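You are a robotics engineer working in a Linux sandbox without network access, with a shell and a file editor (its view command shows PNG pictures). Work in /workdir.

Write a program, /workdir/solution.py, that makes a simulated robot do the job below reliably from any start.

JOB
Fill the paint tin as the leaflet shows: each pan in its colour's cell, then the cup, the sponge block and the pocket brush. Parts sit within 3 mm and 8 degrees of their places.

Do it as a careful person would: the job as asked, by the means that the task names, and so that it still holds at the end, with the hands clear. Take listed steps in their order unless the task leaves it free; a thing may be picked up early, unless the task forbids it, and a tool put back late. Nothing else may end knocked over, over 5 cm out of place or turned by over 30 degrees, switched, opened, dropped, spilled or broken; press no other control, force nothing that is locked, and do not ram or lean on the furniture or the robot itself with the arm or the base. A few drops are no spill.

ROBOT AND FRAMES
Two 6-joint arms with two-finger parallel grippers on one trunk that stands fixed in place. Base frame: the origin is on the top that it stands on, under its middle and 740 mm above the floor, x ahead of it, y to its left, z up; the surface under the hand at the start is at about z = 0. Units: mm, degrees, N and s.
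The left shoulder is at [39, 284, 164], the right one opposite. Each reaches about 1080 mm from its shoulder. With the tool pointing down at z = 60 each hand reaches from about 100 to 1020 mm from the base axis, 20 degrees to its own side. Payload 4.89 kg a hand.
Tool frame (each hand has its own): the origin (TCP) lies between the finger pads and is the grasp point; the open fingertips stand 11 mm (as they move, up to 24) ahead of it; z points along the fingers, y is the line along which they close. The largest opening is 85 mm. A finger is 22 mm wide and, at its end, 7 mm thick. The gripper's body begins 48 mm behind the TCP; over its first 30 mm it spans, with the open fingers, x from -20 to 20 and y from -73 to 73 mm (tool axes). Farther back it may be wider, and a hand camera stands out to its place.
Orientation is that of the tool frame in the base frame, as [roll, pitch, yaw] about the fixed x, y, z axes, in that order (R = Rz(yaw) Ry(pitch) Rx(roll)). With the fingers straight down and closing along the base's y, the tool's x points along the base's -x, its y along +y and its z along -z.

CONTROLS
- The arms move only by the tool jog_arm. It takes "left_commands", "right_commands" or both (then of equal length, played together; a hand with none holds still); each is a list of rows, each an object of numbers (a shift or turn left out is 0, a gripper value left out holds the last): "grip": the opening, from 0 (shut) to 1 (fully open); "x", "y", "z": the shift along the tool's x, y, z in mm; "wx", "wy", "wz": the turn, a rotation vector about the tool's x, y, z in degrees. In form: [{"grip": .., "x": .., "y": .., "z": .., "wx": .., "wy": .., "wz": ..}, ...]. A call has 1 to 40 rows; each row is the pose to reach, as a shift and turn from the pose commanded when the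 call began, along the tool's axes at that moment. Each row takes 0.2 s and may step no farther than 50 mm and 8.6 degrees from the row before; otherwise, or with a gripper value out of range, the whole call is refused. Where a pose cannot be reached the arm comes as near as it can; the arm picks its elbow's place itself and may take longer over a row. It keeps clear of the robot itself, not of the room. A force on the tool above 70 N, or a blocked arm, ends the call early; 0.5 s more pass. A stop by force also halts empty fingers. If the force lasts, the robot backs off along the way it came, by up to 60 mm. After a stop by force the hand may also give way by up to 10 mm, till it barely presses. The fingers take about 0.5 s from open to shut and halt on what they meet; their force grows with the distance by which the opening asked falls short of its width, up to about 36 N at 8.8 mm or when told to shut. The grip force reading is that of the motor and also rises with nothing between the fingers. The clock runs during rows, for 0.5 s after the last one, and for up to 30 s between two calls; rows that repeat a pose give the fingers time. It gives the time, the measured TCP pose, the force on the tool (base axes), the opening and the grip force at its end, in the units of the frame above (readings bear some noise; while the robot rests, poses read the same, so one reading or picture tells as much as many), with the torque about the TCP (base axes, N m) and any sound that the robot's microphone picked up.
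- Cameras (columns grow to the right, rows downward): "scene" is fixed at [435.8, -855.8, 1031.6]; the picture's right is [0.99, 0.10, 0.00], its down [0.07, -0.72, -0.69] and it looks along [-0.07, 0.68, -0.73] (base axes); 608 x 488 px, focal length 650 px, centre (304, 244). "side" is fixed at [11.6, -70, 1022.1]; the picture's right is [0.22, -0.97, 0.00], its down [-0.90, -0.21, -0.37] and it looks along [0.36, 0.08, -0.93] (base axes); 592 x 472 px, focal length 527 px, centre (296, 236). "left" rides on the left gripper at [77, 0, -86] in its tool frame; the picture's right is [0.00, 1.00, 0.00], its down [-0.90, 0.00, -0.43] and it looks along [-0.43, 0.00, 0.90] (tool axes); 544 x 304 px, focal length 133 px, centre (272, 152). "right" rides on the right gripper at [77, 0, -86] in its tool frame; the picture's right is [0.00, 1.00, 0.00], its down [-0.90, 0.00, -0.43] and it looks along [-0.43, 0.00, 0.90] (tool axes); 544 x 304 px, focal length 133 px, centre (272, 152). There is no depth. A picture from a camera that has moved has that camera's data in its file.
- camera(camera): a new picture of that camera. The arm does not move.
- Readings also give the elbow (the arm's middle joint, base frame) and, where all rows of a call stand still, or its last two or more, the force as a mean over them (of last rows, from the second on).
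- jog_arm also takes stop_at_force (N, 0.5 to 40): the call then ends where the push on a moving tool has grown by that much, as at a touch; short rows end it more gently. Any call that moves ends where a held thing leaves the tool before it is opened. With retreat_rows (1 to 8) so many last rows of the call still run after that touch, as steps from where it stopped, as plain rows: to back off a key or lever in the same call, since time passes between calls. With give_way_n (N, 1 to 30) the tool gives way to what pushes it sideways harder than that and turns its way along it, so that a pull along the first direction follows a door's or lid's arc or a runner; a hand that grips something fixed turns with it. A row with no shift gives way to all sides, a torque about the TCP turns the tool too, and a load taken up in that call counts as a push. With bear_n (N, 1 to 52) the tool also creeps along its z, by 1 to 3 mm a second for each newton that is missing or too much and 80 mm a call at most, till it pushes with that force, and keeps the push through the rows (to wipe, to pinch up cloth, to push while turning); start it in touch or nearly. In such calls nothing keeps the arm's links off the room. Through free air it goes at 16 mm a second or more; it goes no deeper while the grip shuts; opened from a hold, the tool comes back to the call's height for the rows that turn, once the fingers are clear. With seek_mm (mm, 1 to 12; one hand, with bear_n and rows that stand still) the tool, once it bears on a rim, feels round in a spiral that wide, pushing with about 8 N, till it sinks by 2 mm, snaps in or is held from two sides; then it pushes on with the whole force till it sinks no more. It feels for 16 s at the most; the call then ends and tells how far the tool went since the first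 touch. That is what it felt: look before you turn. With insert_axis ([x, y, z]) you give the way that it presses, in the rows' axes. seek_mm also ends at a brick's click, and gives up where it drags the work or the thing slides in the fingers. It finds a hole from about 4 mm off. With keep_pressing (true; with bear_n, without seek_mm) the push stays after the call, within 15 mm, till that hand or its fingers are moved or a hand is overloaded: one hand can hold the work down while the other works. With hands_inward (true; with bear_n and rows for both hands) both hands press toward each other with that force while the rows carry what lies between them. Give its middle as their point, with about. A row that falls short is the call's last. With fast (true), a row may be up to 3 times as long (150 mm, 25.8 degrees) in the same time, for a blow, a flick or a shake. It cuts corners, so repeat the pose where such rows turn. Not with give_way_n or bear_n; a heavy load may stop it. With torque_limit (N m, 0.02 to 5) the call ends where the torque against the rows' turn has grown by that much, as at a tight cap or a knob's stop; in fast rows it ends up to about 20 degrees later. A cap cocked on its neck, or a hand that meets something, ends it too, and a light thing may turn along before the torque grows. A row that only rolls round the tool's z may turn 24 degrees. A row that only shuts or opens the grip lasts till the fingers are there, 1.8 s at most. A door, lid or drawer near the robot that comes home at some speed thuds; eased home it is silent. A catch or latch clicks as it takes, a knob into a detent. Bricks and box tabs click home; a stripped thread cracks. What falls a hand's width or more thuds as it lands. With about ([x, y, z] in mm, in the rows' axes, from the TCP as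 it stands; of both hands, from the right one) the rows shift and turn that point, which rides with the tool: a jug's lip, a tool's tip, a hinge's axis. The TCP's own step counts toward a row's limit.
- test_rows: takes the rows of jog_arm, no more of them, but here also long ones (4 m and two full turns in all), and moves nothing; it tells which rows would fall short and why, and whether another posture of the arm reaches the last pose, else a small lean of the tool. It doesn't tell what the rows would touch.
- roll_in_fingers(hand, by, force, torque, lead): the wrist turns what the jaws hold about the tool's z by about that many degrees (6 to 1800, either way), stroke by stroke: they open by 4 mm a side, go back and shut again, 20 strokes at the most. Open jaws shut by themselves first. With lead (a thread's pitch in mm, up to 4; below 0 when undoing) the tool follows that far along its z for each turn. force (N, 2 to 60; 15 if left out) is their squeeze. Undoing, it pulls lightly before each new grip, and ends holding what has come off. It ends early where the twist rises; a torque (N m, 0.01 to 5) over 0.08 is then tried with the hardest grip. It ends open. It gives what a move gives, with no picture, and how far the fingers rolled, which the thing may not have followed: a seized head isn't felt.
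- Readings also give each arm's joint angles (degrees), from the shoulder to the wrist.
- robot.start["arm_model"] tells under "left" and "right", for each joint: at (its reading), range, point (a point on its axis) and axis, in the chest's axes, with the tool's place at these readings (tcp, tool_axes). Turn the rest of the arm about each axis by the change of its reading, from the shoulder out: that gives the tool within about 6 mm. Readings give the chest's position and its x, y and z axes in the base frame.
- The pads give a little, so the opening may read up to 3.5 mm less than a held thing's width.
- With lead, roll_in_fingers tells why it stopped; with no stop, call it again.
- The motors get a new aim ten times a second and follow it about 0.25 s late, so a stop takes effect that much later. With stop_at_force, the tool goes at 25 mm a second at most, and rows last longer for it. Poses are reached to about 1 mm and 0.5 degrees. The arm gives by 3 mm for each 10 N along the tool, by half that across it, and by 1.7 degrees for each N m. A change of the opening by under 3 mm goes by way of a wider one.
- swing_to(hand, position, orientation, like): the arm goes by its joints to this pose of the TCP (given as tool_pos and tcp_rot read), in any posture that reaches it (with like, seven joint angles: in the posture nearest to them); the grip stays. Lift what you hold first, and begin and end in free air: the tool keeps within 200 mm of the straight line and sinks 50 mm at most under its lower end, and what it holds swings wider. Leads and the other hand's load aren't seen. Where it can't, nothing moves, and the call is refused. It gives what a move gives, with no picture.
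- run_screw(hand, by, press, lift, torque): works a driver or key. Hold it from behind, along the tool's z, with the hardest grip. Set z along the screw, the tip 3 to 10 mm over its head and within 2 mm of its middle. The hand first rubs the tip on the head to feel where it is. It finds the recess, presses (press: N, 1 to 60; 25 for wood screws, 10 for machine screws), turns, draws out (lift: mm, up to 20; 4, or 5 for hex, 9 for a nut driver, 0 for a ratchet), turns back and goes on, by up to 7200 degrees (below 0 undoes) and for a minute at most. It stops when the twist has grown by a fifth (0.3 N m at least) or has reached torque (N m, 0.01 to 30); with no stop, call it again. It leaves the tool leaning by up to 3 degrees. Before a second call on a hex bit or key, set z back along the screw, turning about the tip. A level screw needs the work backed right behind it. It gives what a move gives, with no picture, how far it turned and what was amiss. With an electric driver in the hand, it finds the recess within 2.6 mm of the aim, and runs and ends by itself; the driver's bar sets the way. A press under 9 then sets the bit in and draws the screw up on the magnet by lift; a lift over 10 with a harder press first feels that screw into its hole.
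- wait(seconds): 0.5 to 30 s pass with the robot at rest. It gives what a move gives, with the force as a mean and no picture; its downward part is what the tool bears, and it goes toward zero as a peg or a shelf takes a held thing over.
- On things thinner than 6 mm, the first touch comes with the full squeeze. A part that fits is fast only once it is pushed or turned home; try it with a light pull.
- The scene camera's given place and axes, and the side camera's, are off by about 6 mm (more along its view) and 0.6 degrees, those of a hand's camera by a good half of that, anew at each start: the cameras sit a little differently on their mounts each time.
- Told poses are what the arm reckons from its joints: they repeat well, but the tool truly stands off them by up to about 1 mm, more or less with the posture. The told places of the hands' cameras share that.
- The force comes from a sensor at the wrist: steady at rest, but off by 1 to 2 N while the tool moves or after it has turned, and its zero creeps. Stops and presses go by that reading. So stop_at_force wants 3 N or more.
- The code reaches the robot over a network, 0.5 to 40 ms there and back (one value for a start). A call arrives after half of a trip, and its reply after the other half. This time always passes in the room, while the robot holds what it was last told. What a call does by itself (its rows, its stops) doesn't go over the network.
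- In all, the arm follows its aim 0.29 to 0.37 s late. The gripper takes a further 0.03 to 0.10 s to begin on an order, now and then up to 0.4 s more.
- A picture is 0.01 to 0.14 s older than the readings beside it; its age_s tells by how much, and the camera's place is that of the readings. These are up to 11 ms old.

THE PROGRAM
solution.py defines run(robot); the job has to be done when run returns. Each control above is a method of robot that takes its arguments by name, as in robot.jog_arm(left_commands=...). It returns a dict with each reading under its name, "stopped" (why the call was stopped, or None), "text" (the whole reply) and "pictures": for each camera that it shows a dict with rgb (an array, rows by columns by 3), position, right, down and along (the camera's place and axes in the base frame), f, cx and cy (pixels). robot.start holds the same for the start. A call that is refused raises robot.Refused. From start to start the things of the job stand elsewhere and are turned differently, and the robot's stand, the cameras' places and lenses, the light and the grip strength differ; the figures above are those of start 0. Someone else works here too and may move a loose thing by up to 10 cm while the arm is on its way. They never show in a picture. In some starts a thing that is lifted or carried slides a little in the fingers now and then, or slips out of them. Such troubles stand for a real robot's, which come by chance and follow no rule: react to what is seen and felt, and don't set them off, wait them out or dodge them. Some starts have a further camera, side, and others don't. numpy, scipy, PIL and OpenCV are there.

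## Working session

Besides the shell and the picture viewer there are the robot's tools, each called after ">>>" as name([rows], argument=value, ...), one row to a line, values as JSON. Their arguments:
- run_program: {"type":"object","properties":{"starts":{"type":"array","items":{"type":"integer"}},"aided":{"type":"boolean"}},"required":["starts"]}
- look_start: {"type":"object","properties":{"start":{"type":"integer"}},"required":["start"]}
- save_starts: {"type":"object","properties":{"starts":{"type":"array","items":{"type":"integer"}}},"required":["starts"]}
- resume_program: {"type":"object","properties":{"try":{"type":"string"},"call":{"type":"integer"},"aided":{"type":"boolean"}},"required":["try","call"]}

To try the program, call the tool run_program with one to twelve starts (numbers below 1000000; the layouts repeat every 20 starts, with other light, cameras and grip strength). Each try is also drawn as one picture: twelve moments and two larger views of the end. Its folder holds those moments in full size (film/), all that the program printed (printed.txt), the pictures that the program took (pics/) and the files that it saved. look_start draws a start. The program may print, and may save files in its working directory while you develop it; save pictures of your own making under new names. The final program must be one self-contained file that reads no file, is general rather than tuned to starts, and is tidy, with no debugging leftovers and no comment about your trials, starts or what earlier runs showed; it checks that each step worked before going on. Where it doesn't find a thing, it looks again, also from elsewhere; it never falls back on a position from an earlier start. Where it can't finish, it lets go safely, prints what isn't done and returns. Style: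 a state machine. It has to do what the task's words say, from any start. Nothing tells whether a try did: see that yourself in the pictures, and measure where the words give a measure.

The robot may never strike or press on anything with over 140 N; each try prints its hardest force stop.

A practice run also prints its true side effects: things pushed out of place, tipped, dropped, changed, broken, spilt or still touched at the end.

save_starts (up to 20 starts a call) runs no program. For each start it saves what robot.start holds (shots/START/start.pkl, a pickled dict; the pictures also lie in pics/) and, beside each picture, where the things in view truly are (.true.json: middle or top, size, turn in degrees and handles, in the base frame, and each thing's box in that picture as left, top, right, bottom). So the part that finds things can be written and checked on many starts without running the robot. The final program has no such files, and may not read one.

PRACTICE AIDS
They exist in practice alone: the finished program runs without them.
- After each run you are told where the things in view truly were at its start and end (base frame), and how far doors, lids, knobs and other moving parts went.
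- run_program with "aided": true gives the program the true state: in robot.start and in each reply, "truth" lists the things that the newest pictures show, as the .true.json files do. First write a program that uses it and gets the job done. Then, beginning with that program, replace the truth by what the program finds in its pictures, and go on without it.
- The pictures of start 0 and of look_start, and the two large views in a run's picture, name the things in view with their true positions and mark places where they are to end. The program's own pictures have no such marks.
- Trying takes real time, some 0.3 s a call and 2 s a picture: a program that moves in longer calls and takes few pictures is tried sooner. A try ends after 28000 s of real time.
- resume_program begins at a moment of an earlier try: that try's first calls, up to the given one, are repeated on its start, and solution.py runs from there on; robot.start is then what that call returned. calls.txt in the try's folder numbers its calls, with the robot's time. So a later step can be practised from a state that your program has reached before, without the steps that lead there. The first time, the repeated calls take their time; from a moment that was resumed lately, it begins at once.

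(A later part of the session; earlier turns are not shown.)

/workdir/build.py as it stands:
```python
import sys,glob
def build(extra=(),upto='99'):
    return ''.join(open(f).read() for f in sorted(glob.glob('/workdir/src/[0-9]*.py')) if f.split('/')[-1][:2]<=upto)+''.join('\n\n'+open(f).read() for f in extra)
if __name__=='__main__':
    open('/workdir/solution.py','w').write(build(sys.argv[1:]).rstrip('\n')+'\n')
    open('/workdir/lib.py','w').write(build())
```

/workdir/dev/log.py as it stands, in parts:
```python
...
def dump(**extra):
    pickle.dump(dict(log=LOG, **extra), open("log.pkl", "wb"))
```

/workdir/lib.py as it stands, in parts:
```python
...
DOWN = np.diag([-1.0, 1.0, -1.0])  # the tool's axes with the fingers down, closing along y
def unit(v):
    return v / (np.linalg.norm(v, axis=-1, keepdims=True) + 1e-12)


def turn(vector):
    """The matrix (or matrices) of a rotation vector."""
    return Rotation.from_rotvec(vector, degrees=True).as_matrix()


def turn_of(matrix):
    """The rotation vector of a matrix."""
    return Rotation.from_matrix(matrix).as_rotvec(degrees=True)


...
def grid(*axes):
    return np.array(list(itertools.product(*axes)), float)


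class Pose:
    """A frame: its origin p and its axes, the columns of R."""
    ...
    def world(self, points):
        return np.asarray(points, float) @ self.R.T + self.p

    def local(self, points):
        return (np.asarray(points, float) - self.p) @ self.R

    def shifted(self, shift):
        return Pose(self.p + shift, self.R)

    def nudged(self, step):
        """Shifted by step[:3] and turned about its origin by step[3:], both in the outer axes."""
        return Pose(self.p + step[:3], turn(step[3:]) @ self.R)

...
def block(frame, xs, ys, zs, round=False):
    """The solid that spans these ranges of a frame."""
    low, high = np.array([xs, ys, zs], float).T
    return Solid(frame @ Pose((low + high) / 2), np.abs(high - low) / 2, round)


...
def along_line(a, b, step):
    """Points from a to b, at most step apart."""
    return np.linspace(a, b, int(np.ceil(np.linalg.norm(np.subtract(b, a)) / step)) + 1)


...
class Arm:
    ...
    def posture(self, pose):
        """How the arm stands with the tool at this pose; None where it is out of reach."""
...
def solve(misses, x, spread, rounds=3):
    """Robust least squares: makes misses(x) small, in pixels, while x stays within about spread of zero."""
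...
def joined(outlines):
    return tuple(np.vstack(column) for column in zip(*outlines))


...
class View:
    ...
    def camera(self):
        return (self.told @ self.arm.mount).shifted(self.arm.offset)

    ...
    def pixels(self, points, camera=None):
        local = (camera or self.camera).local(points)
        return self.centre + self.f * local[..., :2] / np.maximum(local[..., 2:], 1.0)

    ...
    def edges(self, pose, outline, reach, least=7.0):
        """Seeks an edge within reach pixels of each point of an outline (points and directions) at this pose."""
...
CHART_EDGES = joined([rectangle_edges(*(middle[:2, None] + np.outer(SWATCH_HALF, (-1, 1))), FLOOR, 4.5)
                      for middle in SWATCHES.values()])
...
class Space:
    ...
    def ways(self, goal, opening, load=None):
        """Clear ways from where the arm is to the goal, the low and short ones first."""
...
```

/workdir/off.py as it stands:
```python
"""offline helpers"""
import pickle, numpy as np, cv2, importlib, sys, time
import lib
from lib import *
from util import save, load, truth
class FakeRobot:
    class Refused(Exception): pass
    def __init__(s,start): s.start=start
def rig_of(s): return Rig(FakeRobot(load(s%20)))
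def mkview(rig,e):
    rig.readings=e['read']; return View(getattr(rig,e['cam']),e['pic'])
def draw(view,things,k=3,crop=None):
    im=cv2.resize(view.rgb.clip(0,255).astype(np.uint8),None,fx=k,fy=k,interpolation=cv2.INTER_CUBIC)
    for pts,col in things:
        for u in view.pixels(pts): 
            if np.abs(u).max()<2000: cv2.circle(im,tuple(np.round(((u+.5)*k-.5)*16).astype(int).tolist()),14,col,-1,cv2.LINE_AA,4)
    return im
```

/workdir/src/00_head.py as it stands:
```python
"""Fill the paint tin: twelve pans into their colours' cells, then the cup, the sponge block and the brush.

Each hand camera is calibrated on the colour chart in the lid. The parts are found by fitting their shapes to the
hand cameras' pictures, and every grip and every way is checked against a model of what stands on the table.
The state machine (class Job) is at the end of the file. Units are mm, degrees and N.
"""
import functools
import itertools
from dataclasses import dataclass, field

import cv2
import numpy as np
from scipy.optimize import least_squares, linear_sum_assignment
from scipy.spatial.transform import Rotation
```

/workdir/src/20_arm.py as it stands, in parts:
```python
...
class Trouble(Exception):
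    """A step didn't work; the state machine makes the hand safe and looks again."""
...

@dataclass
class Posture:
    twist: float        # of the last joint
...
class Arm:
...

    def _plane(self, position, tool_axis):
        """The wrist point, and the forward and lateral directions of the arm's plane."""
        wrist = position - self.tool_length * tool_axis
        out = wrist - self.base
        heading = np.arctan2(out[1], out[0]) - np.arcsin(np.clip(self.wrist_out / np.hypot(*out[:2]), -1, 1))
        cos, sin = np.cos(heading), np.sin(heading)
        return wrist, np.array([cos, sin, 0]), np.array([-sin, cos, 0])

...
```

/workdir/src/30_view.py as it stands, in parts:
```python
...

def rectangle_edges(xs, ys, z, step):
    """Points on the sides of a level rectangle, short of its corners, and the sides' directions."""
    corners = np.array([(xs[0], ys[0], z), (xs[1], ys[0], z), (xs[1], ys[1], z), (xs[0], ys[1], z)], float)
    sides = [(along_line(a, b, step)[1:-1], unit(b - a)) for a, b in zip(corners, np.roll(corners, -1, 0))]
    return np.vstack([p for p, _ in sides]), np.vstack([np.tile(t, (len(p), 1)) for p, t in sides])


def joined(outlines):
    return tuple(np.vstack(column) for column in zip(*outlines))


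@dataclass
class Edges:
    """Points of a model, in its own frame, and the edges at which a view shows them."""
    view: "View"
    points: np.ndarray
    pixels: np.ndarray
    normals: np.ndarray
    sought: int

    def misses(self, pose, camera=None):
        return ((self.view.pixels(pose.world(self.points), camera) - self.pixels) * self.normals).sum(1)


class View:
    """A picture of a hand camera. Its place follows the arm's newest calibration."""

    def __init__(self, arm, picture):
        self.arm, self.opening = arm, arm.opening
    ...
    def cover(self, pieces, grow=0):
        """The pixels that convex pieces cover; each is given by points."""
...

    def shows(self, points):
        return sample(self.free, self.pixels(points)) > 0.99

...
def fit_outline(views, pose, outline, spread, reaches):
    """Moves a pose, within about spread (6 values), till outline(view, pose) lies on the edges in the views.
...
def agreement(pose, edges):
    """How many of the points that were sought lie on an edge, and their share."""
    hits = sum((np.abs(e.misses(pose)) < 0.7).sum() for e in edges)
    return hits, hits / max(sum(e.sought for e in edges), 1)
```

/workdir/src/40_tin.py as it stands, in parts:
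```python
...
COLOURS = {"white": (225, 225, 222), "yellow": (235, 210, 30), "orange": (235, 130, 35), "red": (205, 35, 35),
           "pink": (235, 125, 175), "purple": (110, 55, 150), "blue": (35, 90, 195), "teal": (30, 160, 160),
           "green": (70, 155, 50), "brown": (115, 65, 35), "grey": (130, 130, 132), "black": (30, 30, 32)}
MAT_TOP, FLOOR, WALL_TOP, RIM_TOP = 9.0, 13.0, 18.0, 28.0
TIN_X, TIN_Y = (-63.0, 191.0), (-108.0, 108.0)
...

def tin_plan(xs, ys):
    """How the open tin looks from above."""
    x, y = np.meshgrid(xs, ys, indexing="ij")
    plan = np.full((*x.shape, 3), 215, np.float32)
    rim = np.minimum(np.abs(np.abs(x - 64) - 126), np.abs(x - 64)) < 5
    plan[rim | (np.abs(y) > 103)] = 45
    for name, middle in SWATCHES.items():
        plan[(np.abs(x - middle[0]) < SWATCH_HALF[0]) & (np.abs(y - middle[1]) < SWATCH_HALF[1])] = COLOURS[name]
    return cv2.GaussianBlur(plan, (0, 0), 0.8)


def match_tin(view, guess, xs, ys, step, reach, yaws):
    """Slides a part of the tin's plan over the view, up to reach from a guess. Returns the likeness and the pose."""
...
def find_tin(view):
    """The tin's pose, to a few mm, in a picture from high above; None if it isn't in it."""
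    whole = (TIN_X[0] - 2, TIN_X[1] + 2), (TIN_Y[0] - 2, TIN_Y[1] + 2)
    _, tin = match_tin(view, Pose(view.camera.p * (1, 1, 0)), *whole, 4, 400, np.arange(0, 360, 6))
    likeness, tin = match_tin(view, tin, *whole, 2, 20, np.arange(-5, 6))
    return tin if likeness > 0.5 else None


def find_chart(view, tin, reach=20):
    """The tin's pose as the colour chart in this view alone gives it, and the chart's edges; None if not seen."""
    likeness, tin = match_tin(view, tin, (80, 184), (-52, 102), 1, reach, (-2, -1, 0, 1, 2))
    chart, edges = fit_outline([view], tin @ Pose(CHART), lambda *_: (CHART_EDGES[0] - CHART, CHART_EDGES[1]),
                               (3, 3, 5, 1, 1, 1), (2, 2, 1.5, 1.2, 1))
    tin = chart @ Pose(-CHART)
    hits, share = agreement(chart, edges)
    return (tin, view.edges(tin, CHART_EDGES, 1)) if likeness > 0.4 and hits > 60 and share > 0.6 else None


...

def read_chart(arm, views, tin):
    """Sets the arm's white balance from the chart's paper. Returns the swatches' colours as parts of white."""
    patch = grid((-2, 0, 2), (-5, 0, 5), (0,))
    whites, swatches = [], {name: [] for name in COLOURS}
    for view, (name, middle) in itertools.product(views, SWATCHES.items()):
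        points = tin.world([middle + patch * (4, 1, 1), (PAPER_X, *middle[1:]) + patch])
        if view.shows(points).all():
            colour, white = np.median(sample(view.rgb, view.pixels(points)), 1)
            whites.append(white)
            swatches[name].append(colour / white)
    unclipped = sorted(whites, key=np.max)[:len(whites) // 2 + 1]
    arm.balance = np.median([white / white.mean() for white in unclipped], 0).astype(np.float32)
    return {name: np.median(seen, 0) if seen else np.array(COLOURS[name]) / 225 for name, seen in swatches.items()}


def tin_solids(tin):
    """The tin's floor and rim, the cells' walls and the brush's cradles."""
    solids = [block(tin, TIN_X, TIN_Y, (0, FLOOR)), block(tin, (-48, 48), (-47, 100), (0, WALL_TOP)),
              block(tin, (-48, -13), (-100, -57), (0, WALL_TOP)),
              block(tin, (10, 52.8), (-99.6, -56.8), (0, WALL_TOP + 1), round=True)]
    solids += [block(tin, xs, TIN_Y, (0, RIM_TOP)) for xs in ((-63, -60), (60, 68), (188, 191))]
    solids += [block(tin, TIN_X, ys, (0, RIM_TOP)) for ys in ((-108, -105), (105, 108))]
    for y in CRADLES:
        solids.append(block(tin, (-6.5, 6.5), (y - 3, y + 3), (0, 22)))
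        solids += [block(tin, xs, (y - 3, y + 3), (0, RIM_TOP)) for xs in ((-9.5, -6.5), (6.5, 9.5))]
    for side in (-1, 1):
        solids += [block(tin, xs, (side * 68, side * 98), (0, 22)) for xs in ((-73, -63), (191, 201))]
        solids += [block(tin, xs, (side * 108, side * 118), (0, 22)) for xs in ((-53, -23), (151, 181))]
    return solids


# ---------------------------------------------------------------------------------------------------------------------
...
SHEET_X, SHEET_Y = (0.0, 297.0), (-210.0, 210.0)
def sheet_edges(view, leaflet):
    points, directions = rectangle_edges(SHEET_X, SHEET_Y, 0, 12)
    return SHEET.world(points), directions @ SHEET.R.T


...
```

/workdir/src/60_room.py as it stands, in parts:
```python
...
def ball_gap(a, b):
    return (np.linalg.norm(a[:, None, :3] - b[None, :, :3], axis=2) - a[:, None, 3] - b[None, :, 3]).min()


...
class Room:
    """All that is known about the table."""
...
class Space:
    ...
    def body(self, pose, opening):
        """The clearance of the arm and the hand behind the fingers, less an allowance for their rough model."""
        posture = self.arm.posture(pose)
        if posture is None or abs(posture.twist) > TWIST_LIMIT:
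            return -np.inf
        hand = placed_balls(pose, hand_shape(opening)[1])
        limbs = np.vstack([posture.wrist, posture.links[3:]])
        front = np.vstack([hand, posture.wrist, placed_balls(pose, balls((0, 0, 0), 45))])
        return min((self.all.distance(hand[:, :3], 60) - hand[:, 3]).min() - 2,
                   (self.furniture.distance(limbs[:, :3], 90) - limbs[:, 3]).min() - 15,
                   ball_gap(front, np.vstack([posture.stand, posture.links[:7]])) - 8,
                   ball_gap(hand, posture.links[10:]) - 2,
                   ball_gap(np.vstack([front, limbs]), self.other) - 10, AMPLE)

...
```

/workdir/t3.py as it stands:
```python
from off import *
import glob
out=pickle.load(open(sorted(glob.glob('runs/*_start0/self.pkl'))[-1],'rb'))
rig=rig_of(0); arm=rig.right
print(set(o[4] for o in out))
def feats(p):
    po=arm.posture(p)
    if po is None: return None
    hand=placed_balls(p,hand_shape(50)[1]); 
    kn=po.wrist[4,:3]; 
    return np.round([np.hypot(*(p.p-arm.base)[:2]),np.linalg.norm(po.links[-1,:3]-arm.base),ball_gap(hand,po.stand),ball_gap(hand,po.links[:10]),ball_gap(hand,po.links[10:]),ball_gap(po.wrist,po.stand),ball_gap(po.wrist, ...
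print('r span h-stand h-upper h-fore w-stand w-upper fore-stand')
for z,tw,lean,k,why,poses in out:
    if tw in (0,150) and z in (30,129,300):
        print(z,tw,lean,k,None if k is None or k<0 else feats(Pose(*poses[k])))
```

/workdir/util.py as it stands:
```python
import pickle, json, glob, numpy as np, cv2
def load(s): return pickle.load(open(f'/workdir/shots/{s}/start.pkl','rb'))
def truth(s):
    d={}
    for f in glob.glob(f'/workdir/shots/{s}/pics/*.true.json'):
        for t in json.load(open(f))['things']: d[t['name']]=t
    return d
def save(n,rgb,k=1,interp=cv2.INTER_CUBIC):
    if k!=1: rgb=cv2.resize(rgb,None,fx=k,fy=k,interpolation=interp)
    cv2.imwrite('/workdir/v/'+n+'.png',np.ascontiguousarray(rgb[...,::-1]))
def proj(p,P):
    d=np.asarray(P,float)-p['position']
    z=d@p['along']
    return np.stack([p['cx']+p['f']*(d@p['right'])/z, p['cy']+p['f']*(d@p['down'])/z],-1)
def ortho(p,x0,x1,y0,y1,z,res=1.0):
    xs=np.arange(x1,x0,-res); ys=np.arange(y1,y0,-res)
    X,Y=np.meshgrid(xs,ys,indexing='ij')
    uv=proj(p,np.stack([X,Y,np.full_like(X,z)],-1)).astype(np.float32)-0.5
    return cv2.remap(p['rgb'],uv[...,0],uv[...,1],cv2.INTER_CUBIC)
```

```bash
cd /workdir && cat >> t3.py <<'EOF'
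print('----')
for z,tw,lean,k,why,poses in out:
    if k is None or k<0: continue
    f=feats(Pose(*poses[k]))
    if f and f[2]>10 and f[5]>26: print(z,tw,lean,f,feats(Pose(*poses[k-1])))
arm=rig.left; print(feats(Pose((246,343,129),turn(-90*Z)@DOWN)))
arm=rig.right; print(feats(Pose((254,-369,74),turn(61*Z)@DOWN)),feats(Pose((197,-266,129),turn(-90*Z)@DOWN)))
EOF
python3 t3.py | sed -n '/----/,$p'
```

```text
----
30 70 (35, 0) [120, 178, 26, 56, 73, 60, 55, 61] [136, 194, 42, 67, 74, 75, 68, 76]
30 150 (35, 0) [104, 163, 29, 45, 73, 44, 43, 45] [120, 178, 44, 57, 73, 60, 55, 61]
30 150 (0, 35) [200, 169, 18, 30, 90, 49, 48, 50] [216, 179, 35, 47, 91, 60, 56, 61]
74 0 (0, -35) [200, 151, 31, 69, 60, 31, 27, 32] [216, 162, 46, 82, 60, 43, 37, 44]
74 70 (0, 0) [200, 160, 19, 29, 83, 36, 39, 37] [216, 167, 40, 49, 83, 44, 45, 46]
74 70 (35, 0) [120, 210, 14, 43, 73, 89, 84, 89] [136, 223, 30, 60, 74, 103, 95, 101]
74 70 (0, -35) [200, 151, 71, 106, 60, 31, 27, 32] [216, 162, 86, 121, 60, 43, 37, 44]
74 -70 (0, 0) [200, 160, 18, 28, 83, 36, 39, 37] [216, 167, 38, 48, 83, 44, 45, 46]
74 -70 (35, 0) [120, 210, 11, 29, 65, 89, 84, 89] [136, 223, 27, 44, 68, 103, 95, 101]
74 -70 (0, -35) [200, 151, 73, 108, 33, 31, 27, 32] [216, 162, 88, 122, 33, 43, 37, 44]
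74 150 (35, 0) [104, 197, 14, 23, 73, 75, 74, 77] [120, 210, 30, 39, 73, 89, 84, 89]
74 150 (0, -35) [200, 151, 84, 117, 59, 31, 27, 32] [216, 162, 100, 131, 59, 43, 37, 44]
129 0 (35, 0) [104, 243, 15, 30, 73, 121, 116, 118] [120, 254, 31, 45, 73, 132, 124, 128]
129 70 (0, -35) [136, 171, 11, 34, 60, 47, 50, 48] [152, 175, 26, 50, 60, 51, 52, 53]
129 150 (35, 0) [120, 254, 14, 29, 73, 132, 124, 128] [136, 265, 31, 44, 74, 144, 132, 138]
129 150 (0, 35) [200, 248, 14, 32, 90, 126, 121, 122] [216, 255, 35, 51, 91, 133, 126, 129]
200 0 (35, 0) [104, 308, 29, 43, 73, 184, 168, 172] [120, 316, 43, 57, 73, 193, 174, 180]
200 0 (0, 35) [216, 318, 38, 49, 91, 194, 175, 181] [232, 323, 54, 66, 92, 200, 178, 185]
200 70 (35, 0) [120, 316, 44, 72, 73, 193, 174, 180] [136, 326, 58, 81, 74, 203, 180, 187]
200 70 (0, 35) [216, 318, 35, 48, 91, 194, 175, 181] [232, 323, 49, 62, 92, 200, 178, 185]
200 -70 (35, 0) [120, 316, 38, 57, 65, 193, 174, 180] [136, 326, 51, 67, 68, 203, 180, 187]
200 -70 (0, 35) [200, 313, 29, 44, 90, 189, 172, 176] [216, 318, 43, 59, 91, 194, 175, 181]
200 150 (35, 0) [104, 308, 24, 40, 73, 184, 168, 172] [120, 316, 38, 52, 73, 193, 174, 180]
200 150 (0, 35) [200, 313, 30, 40, 90, 189, 172, 176] [216, 318, 47, 58, 91, 194, 175, 181]
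[201, 213, 26, 35, 83, 89, 86, 90]
[201, 160, 18, 27, 83, 36, 39, 38] [206, 215, 30, 39, 83, 91, 87, 91]
```

```bash
cd /workdir && python3 - <<'EOF'
s=open('/workdir/src/60_room.py').read()
s=s.replace('''                   ball_gap(front, np.vstack([posture.stand, posture.links[:7]])) - 8,
''','''                   ball_gap(front, posture.stand) - 32, ball_gap(front, posture.links[:7]) - 25,
''')
open('/workdir/src/60_room.py','w').write(s)
EOF
python3 build.py; cat >> off.py <<'EOF'
import glob, os
RUNS={int(p.split('start')[1]):p for p in sorted(glob.glob('/workdir/runs/008_*')+glob.glob('/workdir/runs/009_*')+glob.glob('/workdir/runs/011_*'))}
def dataset(path):
    if isinstance(path,int): path=RUNS[path]
    s=int(path.split('start')[1]); D=pickle.load(open(path+'/log.pkl','rb')); rig=rig_of(s); room=Room()
    room.tin=Pose(*D['tin']); room.leaflet=Pose(*D['leaflet'])
    for e in D['log']:
        a=getattr(rig,e['cam']); a.mount=Pose(*e['mount']); a.offset=e['offset']; a.balance=e['balance']
    views=[]
    for i,e in enumerate(D['log']):
        v=mkview(rig,e); v.tag=e['tag']; v.truth={t['name']:t for t in e['truth'] or []}; v.index=i; v.read=e['read']; views.append(v)
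    return rig,room,views
def montage(ims,n):
    ims=list(ims); ims+=[np.zeros_like(ims[0])]*(-len(ims)%n)
    return np.vstack([np.hstack(ims[i:i+n]) for i in range(0,len(ims),n)])
np.set_printoptions(suppress=True,linewidth=200)
EOF
cat > t4.py <<'EOF'
from off import *
rig,room,views=dataset(10)
save('a',montage([v.rgb.astype(np.uint8) for v in views[:12]],3))
EOF
python3 t4.py
```

```text
(no output)
```

View /workdir/v/a.png

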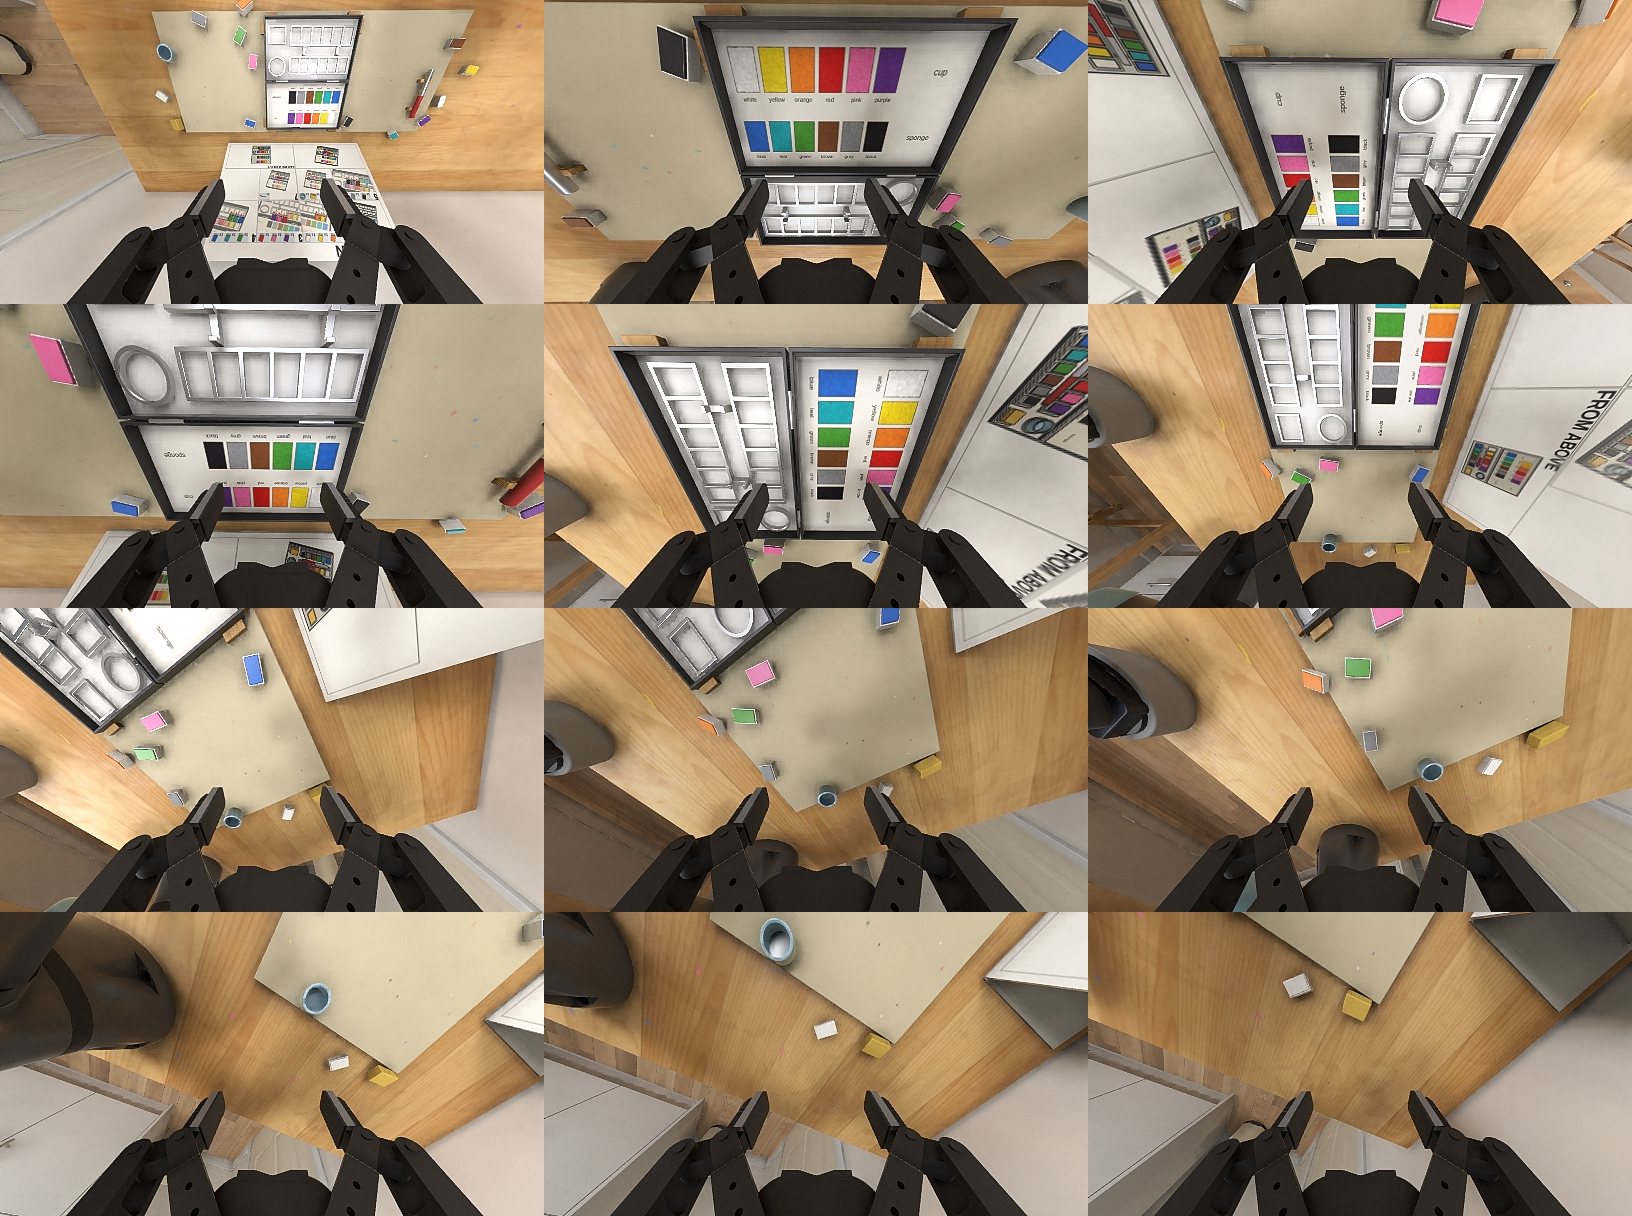

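```bash
cd /workdir && cat > t5.py <<'EOF'
from off import *
items=[]
for s in RUNS:
    rig,room,views=dataset(s)
    for v in views:
        if v.tag=='cal' or (v.tag=='survey' and abs(room.tin.local(v.camera.p)[1])<60):
            items.append([s,v,room.tin])
names='x0 x1 x2 x3 y t zt zl cx0 cx1 cy a b zw rx ry ri ro zr sx sy sa sb st'.split()
g=np.array([-63,63,65,191,108,3,26,26, 28.9,-29,85.8,32,21,18, 31.4,-78.2,18.3,21.3,19, -30.7,-78.1,28,36,2.5],float)
def seg(a,b,n):
    a,b=np.array(a,float),np.array(b,float); t=(np.arange(n)[:,None]+.5)/n
    return a+(b-a)*t,np.tile(unit(b-a),(n,1))
def circ(x,y,r,z):
    a=np.linspace(0,2*np.pi,20,endpoint=False); return np.stack([x+r*np.cos(a),y+r*np.sin(a),z+0*a],1),np.stack([-np.sin(a),np.cos(a),0*a],1)
def rect(x,y,a,b,z,n=3):
    return joined([seg((x-.4*a,y+s*b/2,z),(x+.4*a,y+s*b/2,z),n) for s in(-1,1)]+[seg((x+s*a/2,y-.4*b,z),(x+s*a/2,y+.4*b,z),n) for s in(-1,1)])
def rim(g,eye):
    x0,x1,x2,x3,y,t,zt,zl=g[:8]; out=[]
    for (xa,xb,z) in((x0,x1,zt),(x2,x3,zl)):
        for s in(-1,1):
            if s*eye[1]<y-t-10: out+=[seg((xa+42,s*y,z),(xb-42,s*y,z),8),seg((xa+20,s*(y-t),13),(xb-20,s*(y-t),13),8)]
    if eye[0]>x0+15: out+=[seg((x0,-60,zt),(x0,60,zt),14),seg((x0+t,-90,13),(x0+t,90,13),14)]
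    if eye[0]<x3-15: out+=[seg((x3,-60,zl),(x3,60,zl),14),seg((x3-t,-90,13),(x3-t,90,13),14)]
    if eye[0]>x2+15: out+=[seg((x1-t,-90,zt),(x1-t,90,zt),14),seg((x2+t,-90,13),(x2+t,90,13),14)]
    if eye[0]<x1-15: out+=[seg((x1-t,-90,13),(x1-t,90,13),14),seg((x2+t,-90,zl),(x2+t,90,zl),14)]
    return joined(out)
def cells(g):
    cx0,cx1,cy,a,b,zw,rx,ry,ri,ro,zr,sx,sy,sa,sb,st=g[8:]
    return joined([rect(x,cy-24*i,a,b,zw) for x in(cx0,cx1) for i in range(6)]+[circ(rx,ry,ri,zr),circ(rx,ry,ro,zr),rect(sx,sy,sa,sb,zw,5),rect(sx,sy,sa+2*st,sb+2*st,zw,5)])
def model(g,eye): return joined([CHART_EDGES,rim(g,eye),cells(g)])
for it in items: it.append(it[2].local(it[1].camera.p))
for rnd,reach in enumerate((2.5,2,1.5,1.2,1.2,1,1,1,1,1)):
    H=np.zeros((len(g),len(g))); b=np.zeros(len(g)); R=[]
    for it in items:
        s,v,tin,eye=it
        P,T=model(g,eye); e=v.edges(tin,(P,T),reach); idx=np.abs(P[None]-e.points[:,None]).sum(2).argmin(1); cam=v.camera
        def m(x,g): return ((v.pixels(tin.nudged(x).world(model(g,eye)[0][idx]),cam)-e.pixels)*e.normals).sum(1)
        r=m(np.zeros(6),g); w=1/(.35**2+r**2)
        A=np.column_stack([(m(.01*d,g)-r)/.01 for d in np.eye(6)]); B=np.column_stack([(m(np.zeros(6),g+.01*d)-r)/.01 for d in np.eye(len(g))])
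        K=np.linalg.inv(A.T@(w[:,None]*A)+np.eye(6)*.1); AB=A.T@(w[:,None]*B); Ar=A.T@(w*r)
        H+=B.T@(w[:,None]*B)-AB.T@K@AB; b+=B.T@(w*r)-AB.T@K@Ar; it[4:]=[K,AB,Ar]; R.append(r)
    d=-np.linalg.solve(H+np.eye(len(g)),b); g=g+d
    for it in items: it[2]=it[2].nudged(-it[4]@(it[6]+it[5]@d))
    if rnd>6: print(dict(zip(names,g.round(2).tolist())),np.median(np.abs(np.concatenate(R))))
pickle.dump((g,[(it[0],it[1].index,it[2].p,it[2].R) for it in items]),open('tinfit.pkl','wb'))
for it in items[:30]: print(it[0],it[1].arm.side,it[1].tag,it[2].p.round(2),turn_of(it[2].R).round(2))
save('a',montage([draw(it[1],[(it[2].world(model(g,it[3])[0]),(255,0,255))],k=3)[:700,300:1330] for it in (items[12],items[53])],2))
EOF
python3 t5.py
```

```text
Traceback (most recent call last):
  File "/workdir/t5.py", line 35, in <module>
    s,v,tin,eye=it
    ^^^^^^^^^^^
ValueError: too many values to unpack (expected 4)
```

View /workdir/v/a.png

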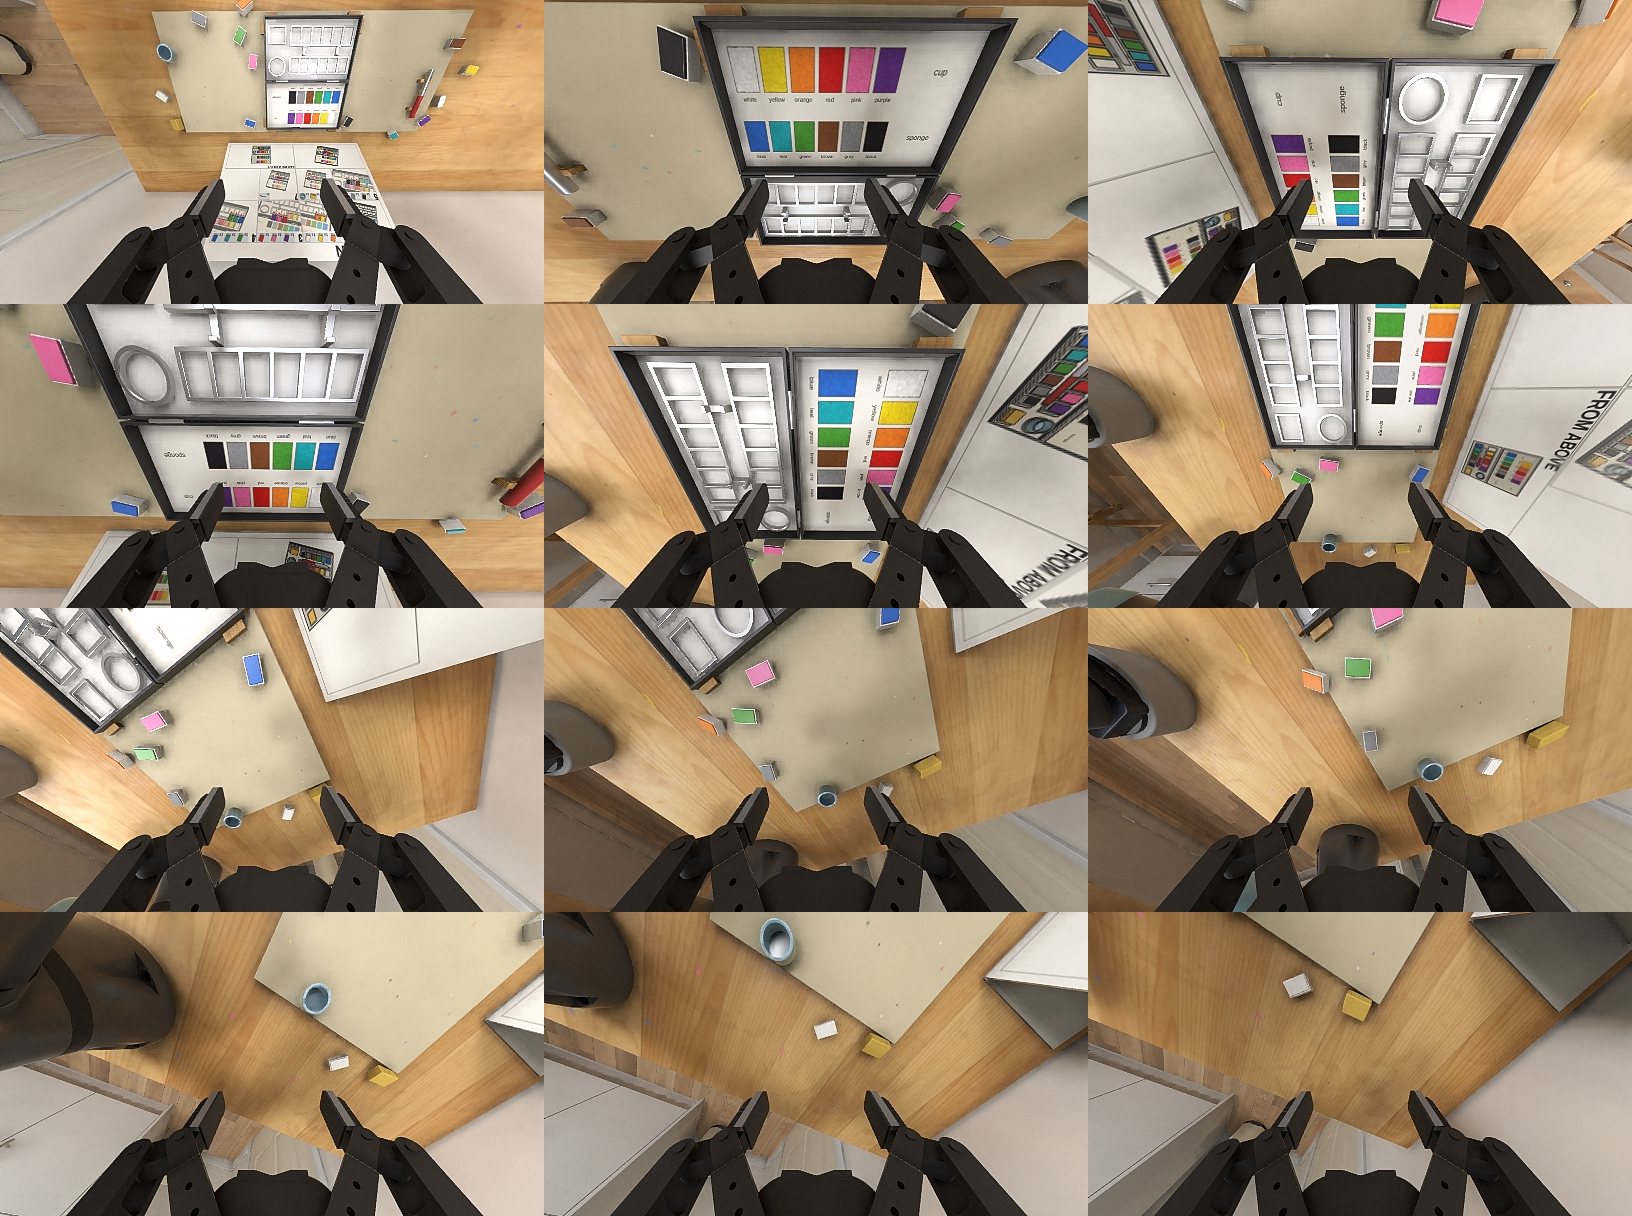

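```bash
cd /workdir && sed -i 's/s,v,tin,eye=it$/s,v,tin,eye=it[:4]/' t5.py && python3 t5.py
```

```text
{'x0': -62.49, 'x1': 63.64, 'x2': 65.09, 'x3': 190.97, 'y': 107.73, 't': 3.27, 'zt': 24.06, 'zl': 24.05, 'cx0': 29.13, 'cx1': -28.83, 'cy': 85.75, 'a': 31.24, 'b': 20.6, 'zw': 16.96, 'rx': 31.55, 'ry': -78.07, 'ri': 18.21, 'ro': 21.17, 'zr': 18.56, 'sx': -30.82, 'sy': -77.99, 'sa': 28.06, 'sb': 35.71, 'st': 2.86} 0.1883361563045749
{'x0': -62.47, 'x1': 63.63, 'x2': 65.1, 'x3': 190.96, 'y': 107.72, 't': 3.26, 'zt': 24.07, 'zl': 24.06, 'cx0': 29.12, 'cx1': -28.83, 'cy': 85.74, 'a': 31.23, 'b': 20.61, 'zw': 16.95, 'rx': 31.55, 'ry': -78.08, 'ri': 18.21, 'ro': 21.17, 'zr': 18.55, 'sx': -30.82, 'sy': -78.0, 'sa': 28.05, 'sb': 35.71, 'st': 2.86} 0.18774868920081883
{'x0': -62.47, 'x1': 63.63, 'x2': 65.11, 'x3': 190.95, 'y': 107.71, 't': 3.26, 'zt': 24.08, 'zl': 24.07, 'cx0': 29.12, 'cx1': -28.84, 'cy': 85.74, 'a': 31.23, 'b': 20.61, 'zw': 16.94, 'rx': 31.55, 'ry': -78.08, 'ri': 18.21, 'ro': 21.17, 'zr': 18.55, 'sx': -30.83, 'sy': -78.0, 'sa': 28.05, 'sb': 35.71, 'st': 2.86} 0.18718744814045551
0 right cal [290.68  51.36  -0.29] [-0.07 -0.08 -0.11]
0 right cal [290.64  51.23  -0.48] [ 0.14 -0.21 -0.09]
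0 right cal [290.62  51.41  -0.74] [-0.26 -0.32 -0.09]
0 right cal [290.35  51.08   0.02] [-0.13 -0.04 -0.05]
0 right survey [290.61  50.8   -0.33] [-0.26 -0.01 -0.13]
0 left cal [290.74  51.01  -0.15] [ 0.1  -0.09  0.05]
0 left cal [290.86  51.16  -1.05] [-0.19 -0.32 -0.03]
0 left cal [290.68  50.86  -0.47] [-0.11 -0.19  0.06]
0 left cal [290.62  50.87   0.14] [-0.27  0.01  0.07]
0 left survey [290.15  51.18  -0.22] [-0.26  0.05  0.04]
1 right cal [291.51  -0.13  -0.03] [-0.29 -0.22  0.1 ]
1 right cal [291.5   -0.22   0.57] [-0.01  0.1   0.1 ]
1 right cal [291.36   0.07  -0.04] [-0.03 -0.01 -0.03]
1 right cal [291.56   0.1   -0.25] [ 0.04 -0.24  0.1 ]
1 right survey [291.43   0.04   0.01] [-0.22 -0.29  0.03]
1 left cal [291.37  -0.6    0.5 ] [-0.26 -0.02  0.11]
1 left cal [291.27  -0.03   0.58] [-0.09  0.14  0.06]
1 left cal [291.56  -0.12  -0.06] [ 0.33 -0.21  0.2 ]
1 left cal [291.86  -0.06  -0.1 ] [-0.18 -0.33  0.1 ]
1 left survey [291.75   0.18   0.03] [-0.4  -0.45  0.11]
10 right cal [291.63  49.07  -0.35] [-0.2  -0.58  0.46]
10 right cal [290.99  48.43   0.26] [-0.39 -0.07  0.46]
10 right cal [291.07  49.03   0.8 ] [-0.13  0.18  0.41]
10 right cal [291.11  49.15   0.22] [ 0.31 -0.14  0.49]
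10 right survey [290.75  49.37   0.74] [ 0.27 -0.15  0.44]
10 left cal [291.03  48.97  -0.05] [-0.25 -0.26  0.28]
10 left cal [290.9   49.58   0.  ] [-0.41 -0.13  0.19]
10 left cal [290.8   49.17   0.48] [-0.11  0.11  0.3 ]
10 left cal [291.48  49.41  -0.04] [-0.04 -0.25  0.27]
10 left survey [291.11  50.31   0.42] [-0.09 -0.01  0.25]
```

```bash
cd /workdir && python3 - <<'EOF'
s=open('/workdir/src/40_tin.py').read()
a=s.index('MAT_TOP, FLOOR'); b=s.index('def tin_plan')
s=s[:a]+'''MAT_TOP, FLOOR, WALL_TOP, RIM_TOP, POST_TOP = 9.0, 13.0, 17.0, 24.1, 28.0
MAT_X, MAT_Y = (-75.5, 203.5), (-358.5, 358.5)
TIN_X, TIN_Y = (-62.5, 191.0), (-107.7, 107.7)
HINGE_X, RIM = (60.4, 68.4), 3.25
CELLS = dict(zip(COLOURS, grid((29.1, -28.85), 85.75 - 24 * np.arange(6), (FLOOR,))))
SWATCHES = dict(zip(COLOURS, grid((161.15, 103.2), 85.65 - 24 * np.arange(6), (FLOOR,))))
CUP_RING, SPONGE_FRAME = np.array([31.55, -78.1, FLOOR]), np.array([-30.8, -78.0, FLOOR])
CRADLES = (-14.0, 66.0)  # the y of the two that hold the brush
SWATCH_HALF = np.array([16.15, 10.2])
PAPER_X = 127.0  # blank paper, between the rows of swatches
CHART = np.mean(list(SWATCHES.values()), 0)
CHART_EDGES = joined([rectangle_edges(middle, SWATCH_HALF, 4.5) for middle in SWATCHES.values()])
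INSERT_EDGES = joined([rectangle_edges((*middle[:2], WALL_TOP), (15.6, 10.3), 7) for middle in CELLS.values()]
                      + [rectangle_edges((*SPONGE_FRAME[:2], WALL_TOP), half, 6) for half in ((14, 17.9), (16.9, 20.7))]
                      + [circle_edges((*CUP_RING[:2], 18.5), radius, 20) for radius in (18.2, 21.2)])


def tin_edges(view, tin):
    """The edges of the chart and the cells, and those of the black rim that stand out from this view."""
    eye = tin.local(view.camera.p)
    lines = []
    for side in (-1, 1):
        if side * eye[1] < 95:
            lines += [((x - 21, side * TIN_Y[1], RIM_TOP), (x + 21, side * TIN_Y[1], RIM_TOP)) for x in (0, 128)]
            lines += [((x - 43, side * (TIN_Y[1] - RIM), FLOOR), (x + 43, side * (TIN_Y[1] - RIM), FLOOR))
                      for x in (0, 128)]
    for low, high in ((TIN_X[0], TIN_X[0] + RIM), HINGE_X, (TIN_X[1] - RIM, TIN_X[1])):
        near, far = (high, low) if eye[0] > high else (low, high)
        if abs(eye[0] - near) > 12 and TIN_X[0] < eye[0] < TIN_X[1]:
            lines += [((near, -90, FLOOR), (near, 90, FLOOR)), ((far, -60, RIM_TOP), (far, 60, RIM_TOP))]
    return joined([CHART_EDGES, INSERT_EDGES] + [line_edge(a, b, 9) for a, b in lines])


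'''+s[b:]
a=s.index('def find_chart'); b=s.index('def read_chart')
s=s[:a]+'''def find_chart(view, tin):
    """The tin's pose as the colour chart gives it in a view whose camera isn't calibrated yet."""
    _, tin = match_tin(view, tin, (80, 184), (-52, 102), 1, 20, (-2, -1, 0, 1, 2))
    chart, _ = fit_outline([view], tin @ Pose(CHART), lambda *_: (CHART_EDGES[0] - CHART, CHART_EDGES[1]),
                           (3, 3, 5, 1, 1, 1), (2, 2, 1.5, 1.2))
    return chart @ Pose(-CHART)


def sight_tin(view, tin):
    """The tin's pose as this view alone gives it, and its edges there; None where they aren't found."""
    tin, edges = fit_outline([view], tin, tin_edges, (1.5, 1.5, 0.7, 0.15, 0.15, 0.4), (2.5, 2, 1.5, 1.2, 1))
    hits, share = agreement(tin, edges)
    return (tin, edges[0]) if hits > 80 and share > 0.5 else None


def calibrate(arm, sightings, tin, tin_known):
    """Finds how the camera sits on the hand from the tin's edges, seen with the hand turned in several ways.
    The first arm gives the tin's pose, which is returned; the second one gets an offset that makes it agree."""
    def misses(x):
        mount, moved = Pose(x[:3], turn(x[3:6])), tin.nudged(np.r_[x[6:8], 0, 0, 0, x[8]])
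        return np.concatenate([edges.misses(moved, edges.view.told @ mount) for edges in sightings])

    x = solve(misses, np.zeros(9), np.array([8, 8, 8, 1, 1, 1, 30, 30, 3.0]), rounds=25)
    if np.median(np.abs(misses(x))) > 0.5:
        raise Trouble(f"the {arm.side} camera's pictures of the tin don't agree")
    seen = tin.nudged(np.r_[x[6:8], 0, 0, 0, x[8]])
    arm.recalibrate(Pose(x[:3], turn(x[3:6])), tin.p - seen.p if tin_known else np.zeros(3))
    return tin if tin_known else seen


'''+s[b:]
a=s.index('def tin_solids'); b=s.index('# ----',a)
s=s[:a]+'''def tin_solids(tin):
    """The tin's floor and rim, the cells' walls, the brush's cradles and the stops round the tin."""
    solids = [block(tin, TIN_X, TIN_Y, (0, FLOOR)), block(tin, (-48, -10), (-99, 99), (0, WALL_TOP + 0.5)),
              block(tin, (10, 48), (-48, 99), (0, WALL_TOP + 0.5)),
              block(tin @ Pose(CUP_RING), (-21.3, 21.3), (-21.3, 21.3), (0, 6), round=True)]
    solids += [block(tin, xs, TIN_Y, (0, RIM_TOP + 1))
               for xs in ((TIN_X[0], TIN_X[0] + RIM), HINGE_X, (TIN_X[1] - RIM, TIN_X[1]))]
    for side in (-1, 1):
        solids.append(block(tin, TIN_X, (side * TIN_Y[1], side * (TIN_Y[1] - RIM)), (0, RIM_TOP + 1)))
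        solids += [block(tin, (side * 6.5, side * 9.5), (y - 3, y + 3), (0, POST_TOP)) for y in CRADLES]
        solids += [block(tin, xs, (side * 68, side * 98), (0, 22)) for xs in ((-73, -63), (191, 201))]
        solids += [block(tin, xs, (side * 108, side * 118), (0, 22)) for xs in ((-53, -23), (151, 181))]
    return solids + [block(tin, (-6.5, 6.5), (y - 3, y + 3), (0, 22)) for y in CRADLES]


'''+s[b:]
s=s.replace("rectangle_edges(SHEET_X, SHEET_Y, 0, 12)","rectangle_edges((SHEET_X[1] / 2, 0, 0), (SHEET_X[1] / 2, SHEET_Y[1]), 12)")
open('/workdir/src/40_tin.py','w').write(s)
s=open('/workdir/src/30_view.py').read()
a=s.index('def rectangle_edges'); b=s.index('@dataclass\nclass Edges')
s=s[:a]+'''def joined(outlines):
    return tuple(np.vstack(column) for column in zip(*outlines))


def line_edge(a, b, step):
    """An outline, which is points and the edge's direction at each, along a line and short of its ends."""
    points = along_line(a, b, step)[1:-1]
    return points, np.tile(unit(np.subtract(b, a)), (len(points), 1))


def rectangle_edges(middle, half, step):
    corners = middle + np.array([(-1, -1, 0), (1, -1, 0), (1, 1, 0), (-1, 1, 0)]) * (*half, 0)
    return joined([line_edge(a, b, step) for a, b in zip(corners, np.roll(corners, -1, 0))])


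def circle_edges(middle, radius, count):
    spokes = turn(np.outer(np.arange(count) * 360 / count, Z)) @ X
    return middle + radius * spokes, np.cross(Z, spokes)


'''+s[b:]
s=s.replace('''    def shows(self, points):''','''    def without(self, pieces):
        """The same view, blind where these convex pieces are."""
        view = copy.copy(self)
        view.free = self.free * ~self.cover(pieces, grow=1)
        return view

    def shows(self, points):''')
open('/workdir/src/30_view.py','w').write(s)
s=open('/workdir/src/00_head.py').read()
s=s.replace("import functools","import copy\nimport enum\nimport functools")
open('/workdir/src/00_head.py','w').write(s)
s=open('/workdir/src/20_arm.py').read()
s=s.replace('''    def _plane(self''','''    def recalibrate(self, mount, offset):
        self.aim = self.aim.shifted(offset - self.offset)
        self.mount, self.offset = mount, offset

    def _plane(self''')
open('/workdir/src/20_arm.py','w').write(s)
EOF
python3 build.py && cat > t6.py <<'EOF'
from off import *
out={}
for s in RUNS:
    rig,room,views=dataset(s)
    for a in rig.arms: a.mount=Pose(); a.offset=np.zeros(3)
    tin=find_tin(views[0])
    for a in (rig.right,rig.left):
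        cal=[v for v in views if v.arm is a and v.tag=='cal']; sur=[v for v in views if v.arm is a and v.tag=='survey']
        S=[sight_tin(v,find_chart(v,tin)) for v in cal]
        tin=calibrate(a,[e for _,e in S],tin,a is rig.left); t1=tin; m1=turn_of(a.mount.R)
        S=[sight_tin(v,tin) for v in cal+sur]
        tin=calibrate(a,[x[1] for x in S if x],tin,a is rig.left)
        pal=read_chart(a,cal,tin)
        dev=np.array([sight_tin(v,tin)[0].p-tin.p for v in cal])
        print(s,a.side,t1.p.round(2)[:2],turn_of(t1.R)[2].round(2),'|',tin.p.round(2)[:2],turn_of(tin.R)[2].round(2),sum(x is not None for x in S),a.mount.p.round(2),turn_of(a.mount.R).round(2),a.offset.round(2)[:2],np.abs(dev).max(0).round(2),a.balance.round(2))
        out[s,a.side]=(a.mount.p,a.mount.R,a.offset,a.balance,pal)
    out[s]=(tin.p,tin.R)
pickle.dump(out,open('cal.pkl','wb'))
EOF
python3 t6.py
```

```text
0 right [290.63  50.96] 0.09 | [290.64  50.97] 0.07 6 [-2.9   1.75 -4.4 ] [ 0.39  0.12 -0.25] [0. 0.] [0.24 0.16 0.31] [1.04 1.01 0.94]
0 left [290.64  50.97] 0.07 | [290.64  50.97] 0.07 9 [-0.04 -0.47 -3.  ] [-0.21 -0.03  0.34] [-0.48  1.58] [0.08 0.21 0.28] [0.98 1.02 1.  ]
1 right [291.49  -0.17] 0.15 | [291.44   0.1 ] -0.02 6 [-0.56 -3.88  1.75] [-0.2  -0.21 -0.12] [0. 0.] [0.11 0.09 0.33] [1.06 1.01 0.93]
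1 left [291.44   0.1 ] -0.02 | [291.44   0.1 ] -0.02 10 [ 2.64 -4.72  5.55] [-0.07 -0.15  0.26] [ 1.59 -0.43] [0.08 0.22 0.35] [1.05 1.01 0.94]
10 right [291.15  49.33] 0.19 | [291.16  49.42] 0.11 6 [ 0.12 -3.32  4.11] [-0.06 -0.21  0.46] [0. 0.] [0.16 0.24 0.38] [1.05 1.01 0.95]
10 left [291.16  49.42] 0.11 | [291.16  49.42] 0.11 9 [-2.2  -0.71  2.58] [ 0.03 -0.25  0.33] [ 0.84 -0.98] [0.31 0.42 0.24] [1.06 1.   0.94]
12 right [240.82   0.88] 0.26 | [240.83   1.1 ] 0.09 9 [1.7  1.28 3.28] [0.24 0.33 0.29] [0. 0.] [0.33 0.2  0.3 ] [1.04 1.01 0.95]
12 left [240.83   1.1 ] 0.09 | [240.83   1.1 ] 0.09 9 [-0.89  1.97  6.06] [-0.14 -0.14 -0.08] [-0.6   1.47] [0.19 0.18 0.53] [1.05 1.01 0.94]
13 right [290.2   49.73] -0.17 | [290.22  49.64] -0.13 6 [-1.28 -1.21  1.54] [-0.11  0.16  0.04] [0. 0.] [0.24 0.12 0.16] [1.04 1.01 0.95]
13 left [290.22  49.64] -0.13 | [290.22  49.64] -0.13 9 [ 2.6   2.6  -3.72] [ 0.14 -0.21 -0.19] [-0.06 -0.97] [0.24 0.34 0.22] [1.08 1.   0.92]
14 right [241.49 100.63] 0.14 | [241.45 100.91] -0.05 6 [1.34 2.57 1.41] [ 0.44 -0.32 -0.08] [0. 0.] [0.11 0.18 0.37] [1.05 1.02 0.94]
14 left [241.45 100.91] -0.05 | [241.45 100.91] -0.05 10 [-3.16  1.3   2.21] [ 0.02 -0.04  0.28] [1.28 0.51] [0.41 0.21 0.4 ] [1.08 1.01 0.91]
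4 right [241.04 100.54] 0.06 | [241.   100.62] -0.01 6 [-1.25  0.14  0.63] [ 0.59  0.08 -0.28] [0. 0.] [0.07 0.23 0.29] [1.05 1.01 0.93]
4 left [241.   100.62] -0.01 | [241.   100.62] -0.01 10 [ 4.01 -0.29 -5.48] [ 0.39  0.06 -0.21] [0.57 1.24] [0.13 0.24 0.31] [1.05 1.01 0.94]
5 right [290.05  49.75] -0.11 | [290.09  49.56] -0.0 6 [1.66 2.68 2.45] [ 0.14 -0.08  0.1 ] [0. 0.] [0.2  0.24 0.6 ] [1.06 1.   0.94]
5 left [290.09  49.56] -0.0 | [290.09  49.56] -0.0 9 [ 1.45  1.46 -2.57] [ 0.07  0.29 -0.09] [-0.57 -1.09] [0.11 0.22 0.42] [1.04 1.02 0.95]
7 right [240.38 -99.59] 0.0 | [240.38 -99.74] 0.11 7 [ 2.08 -2.66  2.58] [ 0.09 -0.52  0.4 ] [0. 0.] [0.16 0.24 0.32] [1.02 1.01 0.97]
7 left [240.38 -99.74] 0.11 | [240.38 -99.74] 0.11 9 [-0.69  1.05  1.54] [0.11 0.29 0.02] [-0.03 -0.15] [0.29 0.05 0.23] [1.06 1.   0.94]
8 right [290.29  50.61] -0.06 | [290.29  50.33] 0.1 6 [0.37 0.16 1.17] [0.38 0.34 0.05] [0. 0.] [0.08 0.1  0.55] [0.91 1.02 1.07]
8 left [290.29  50.33] 0.1 | [290.29  50.33] 0.1 9 [ 2.58 -3.95 -0.83] [-0.06 -0.32  0.07] [-0.92  0.59] [0.1  0.26 0.38] [1.04 1.01 0.95]
```

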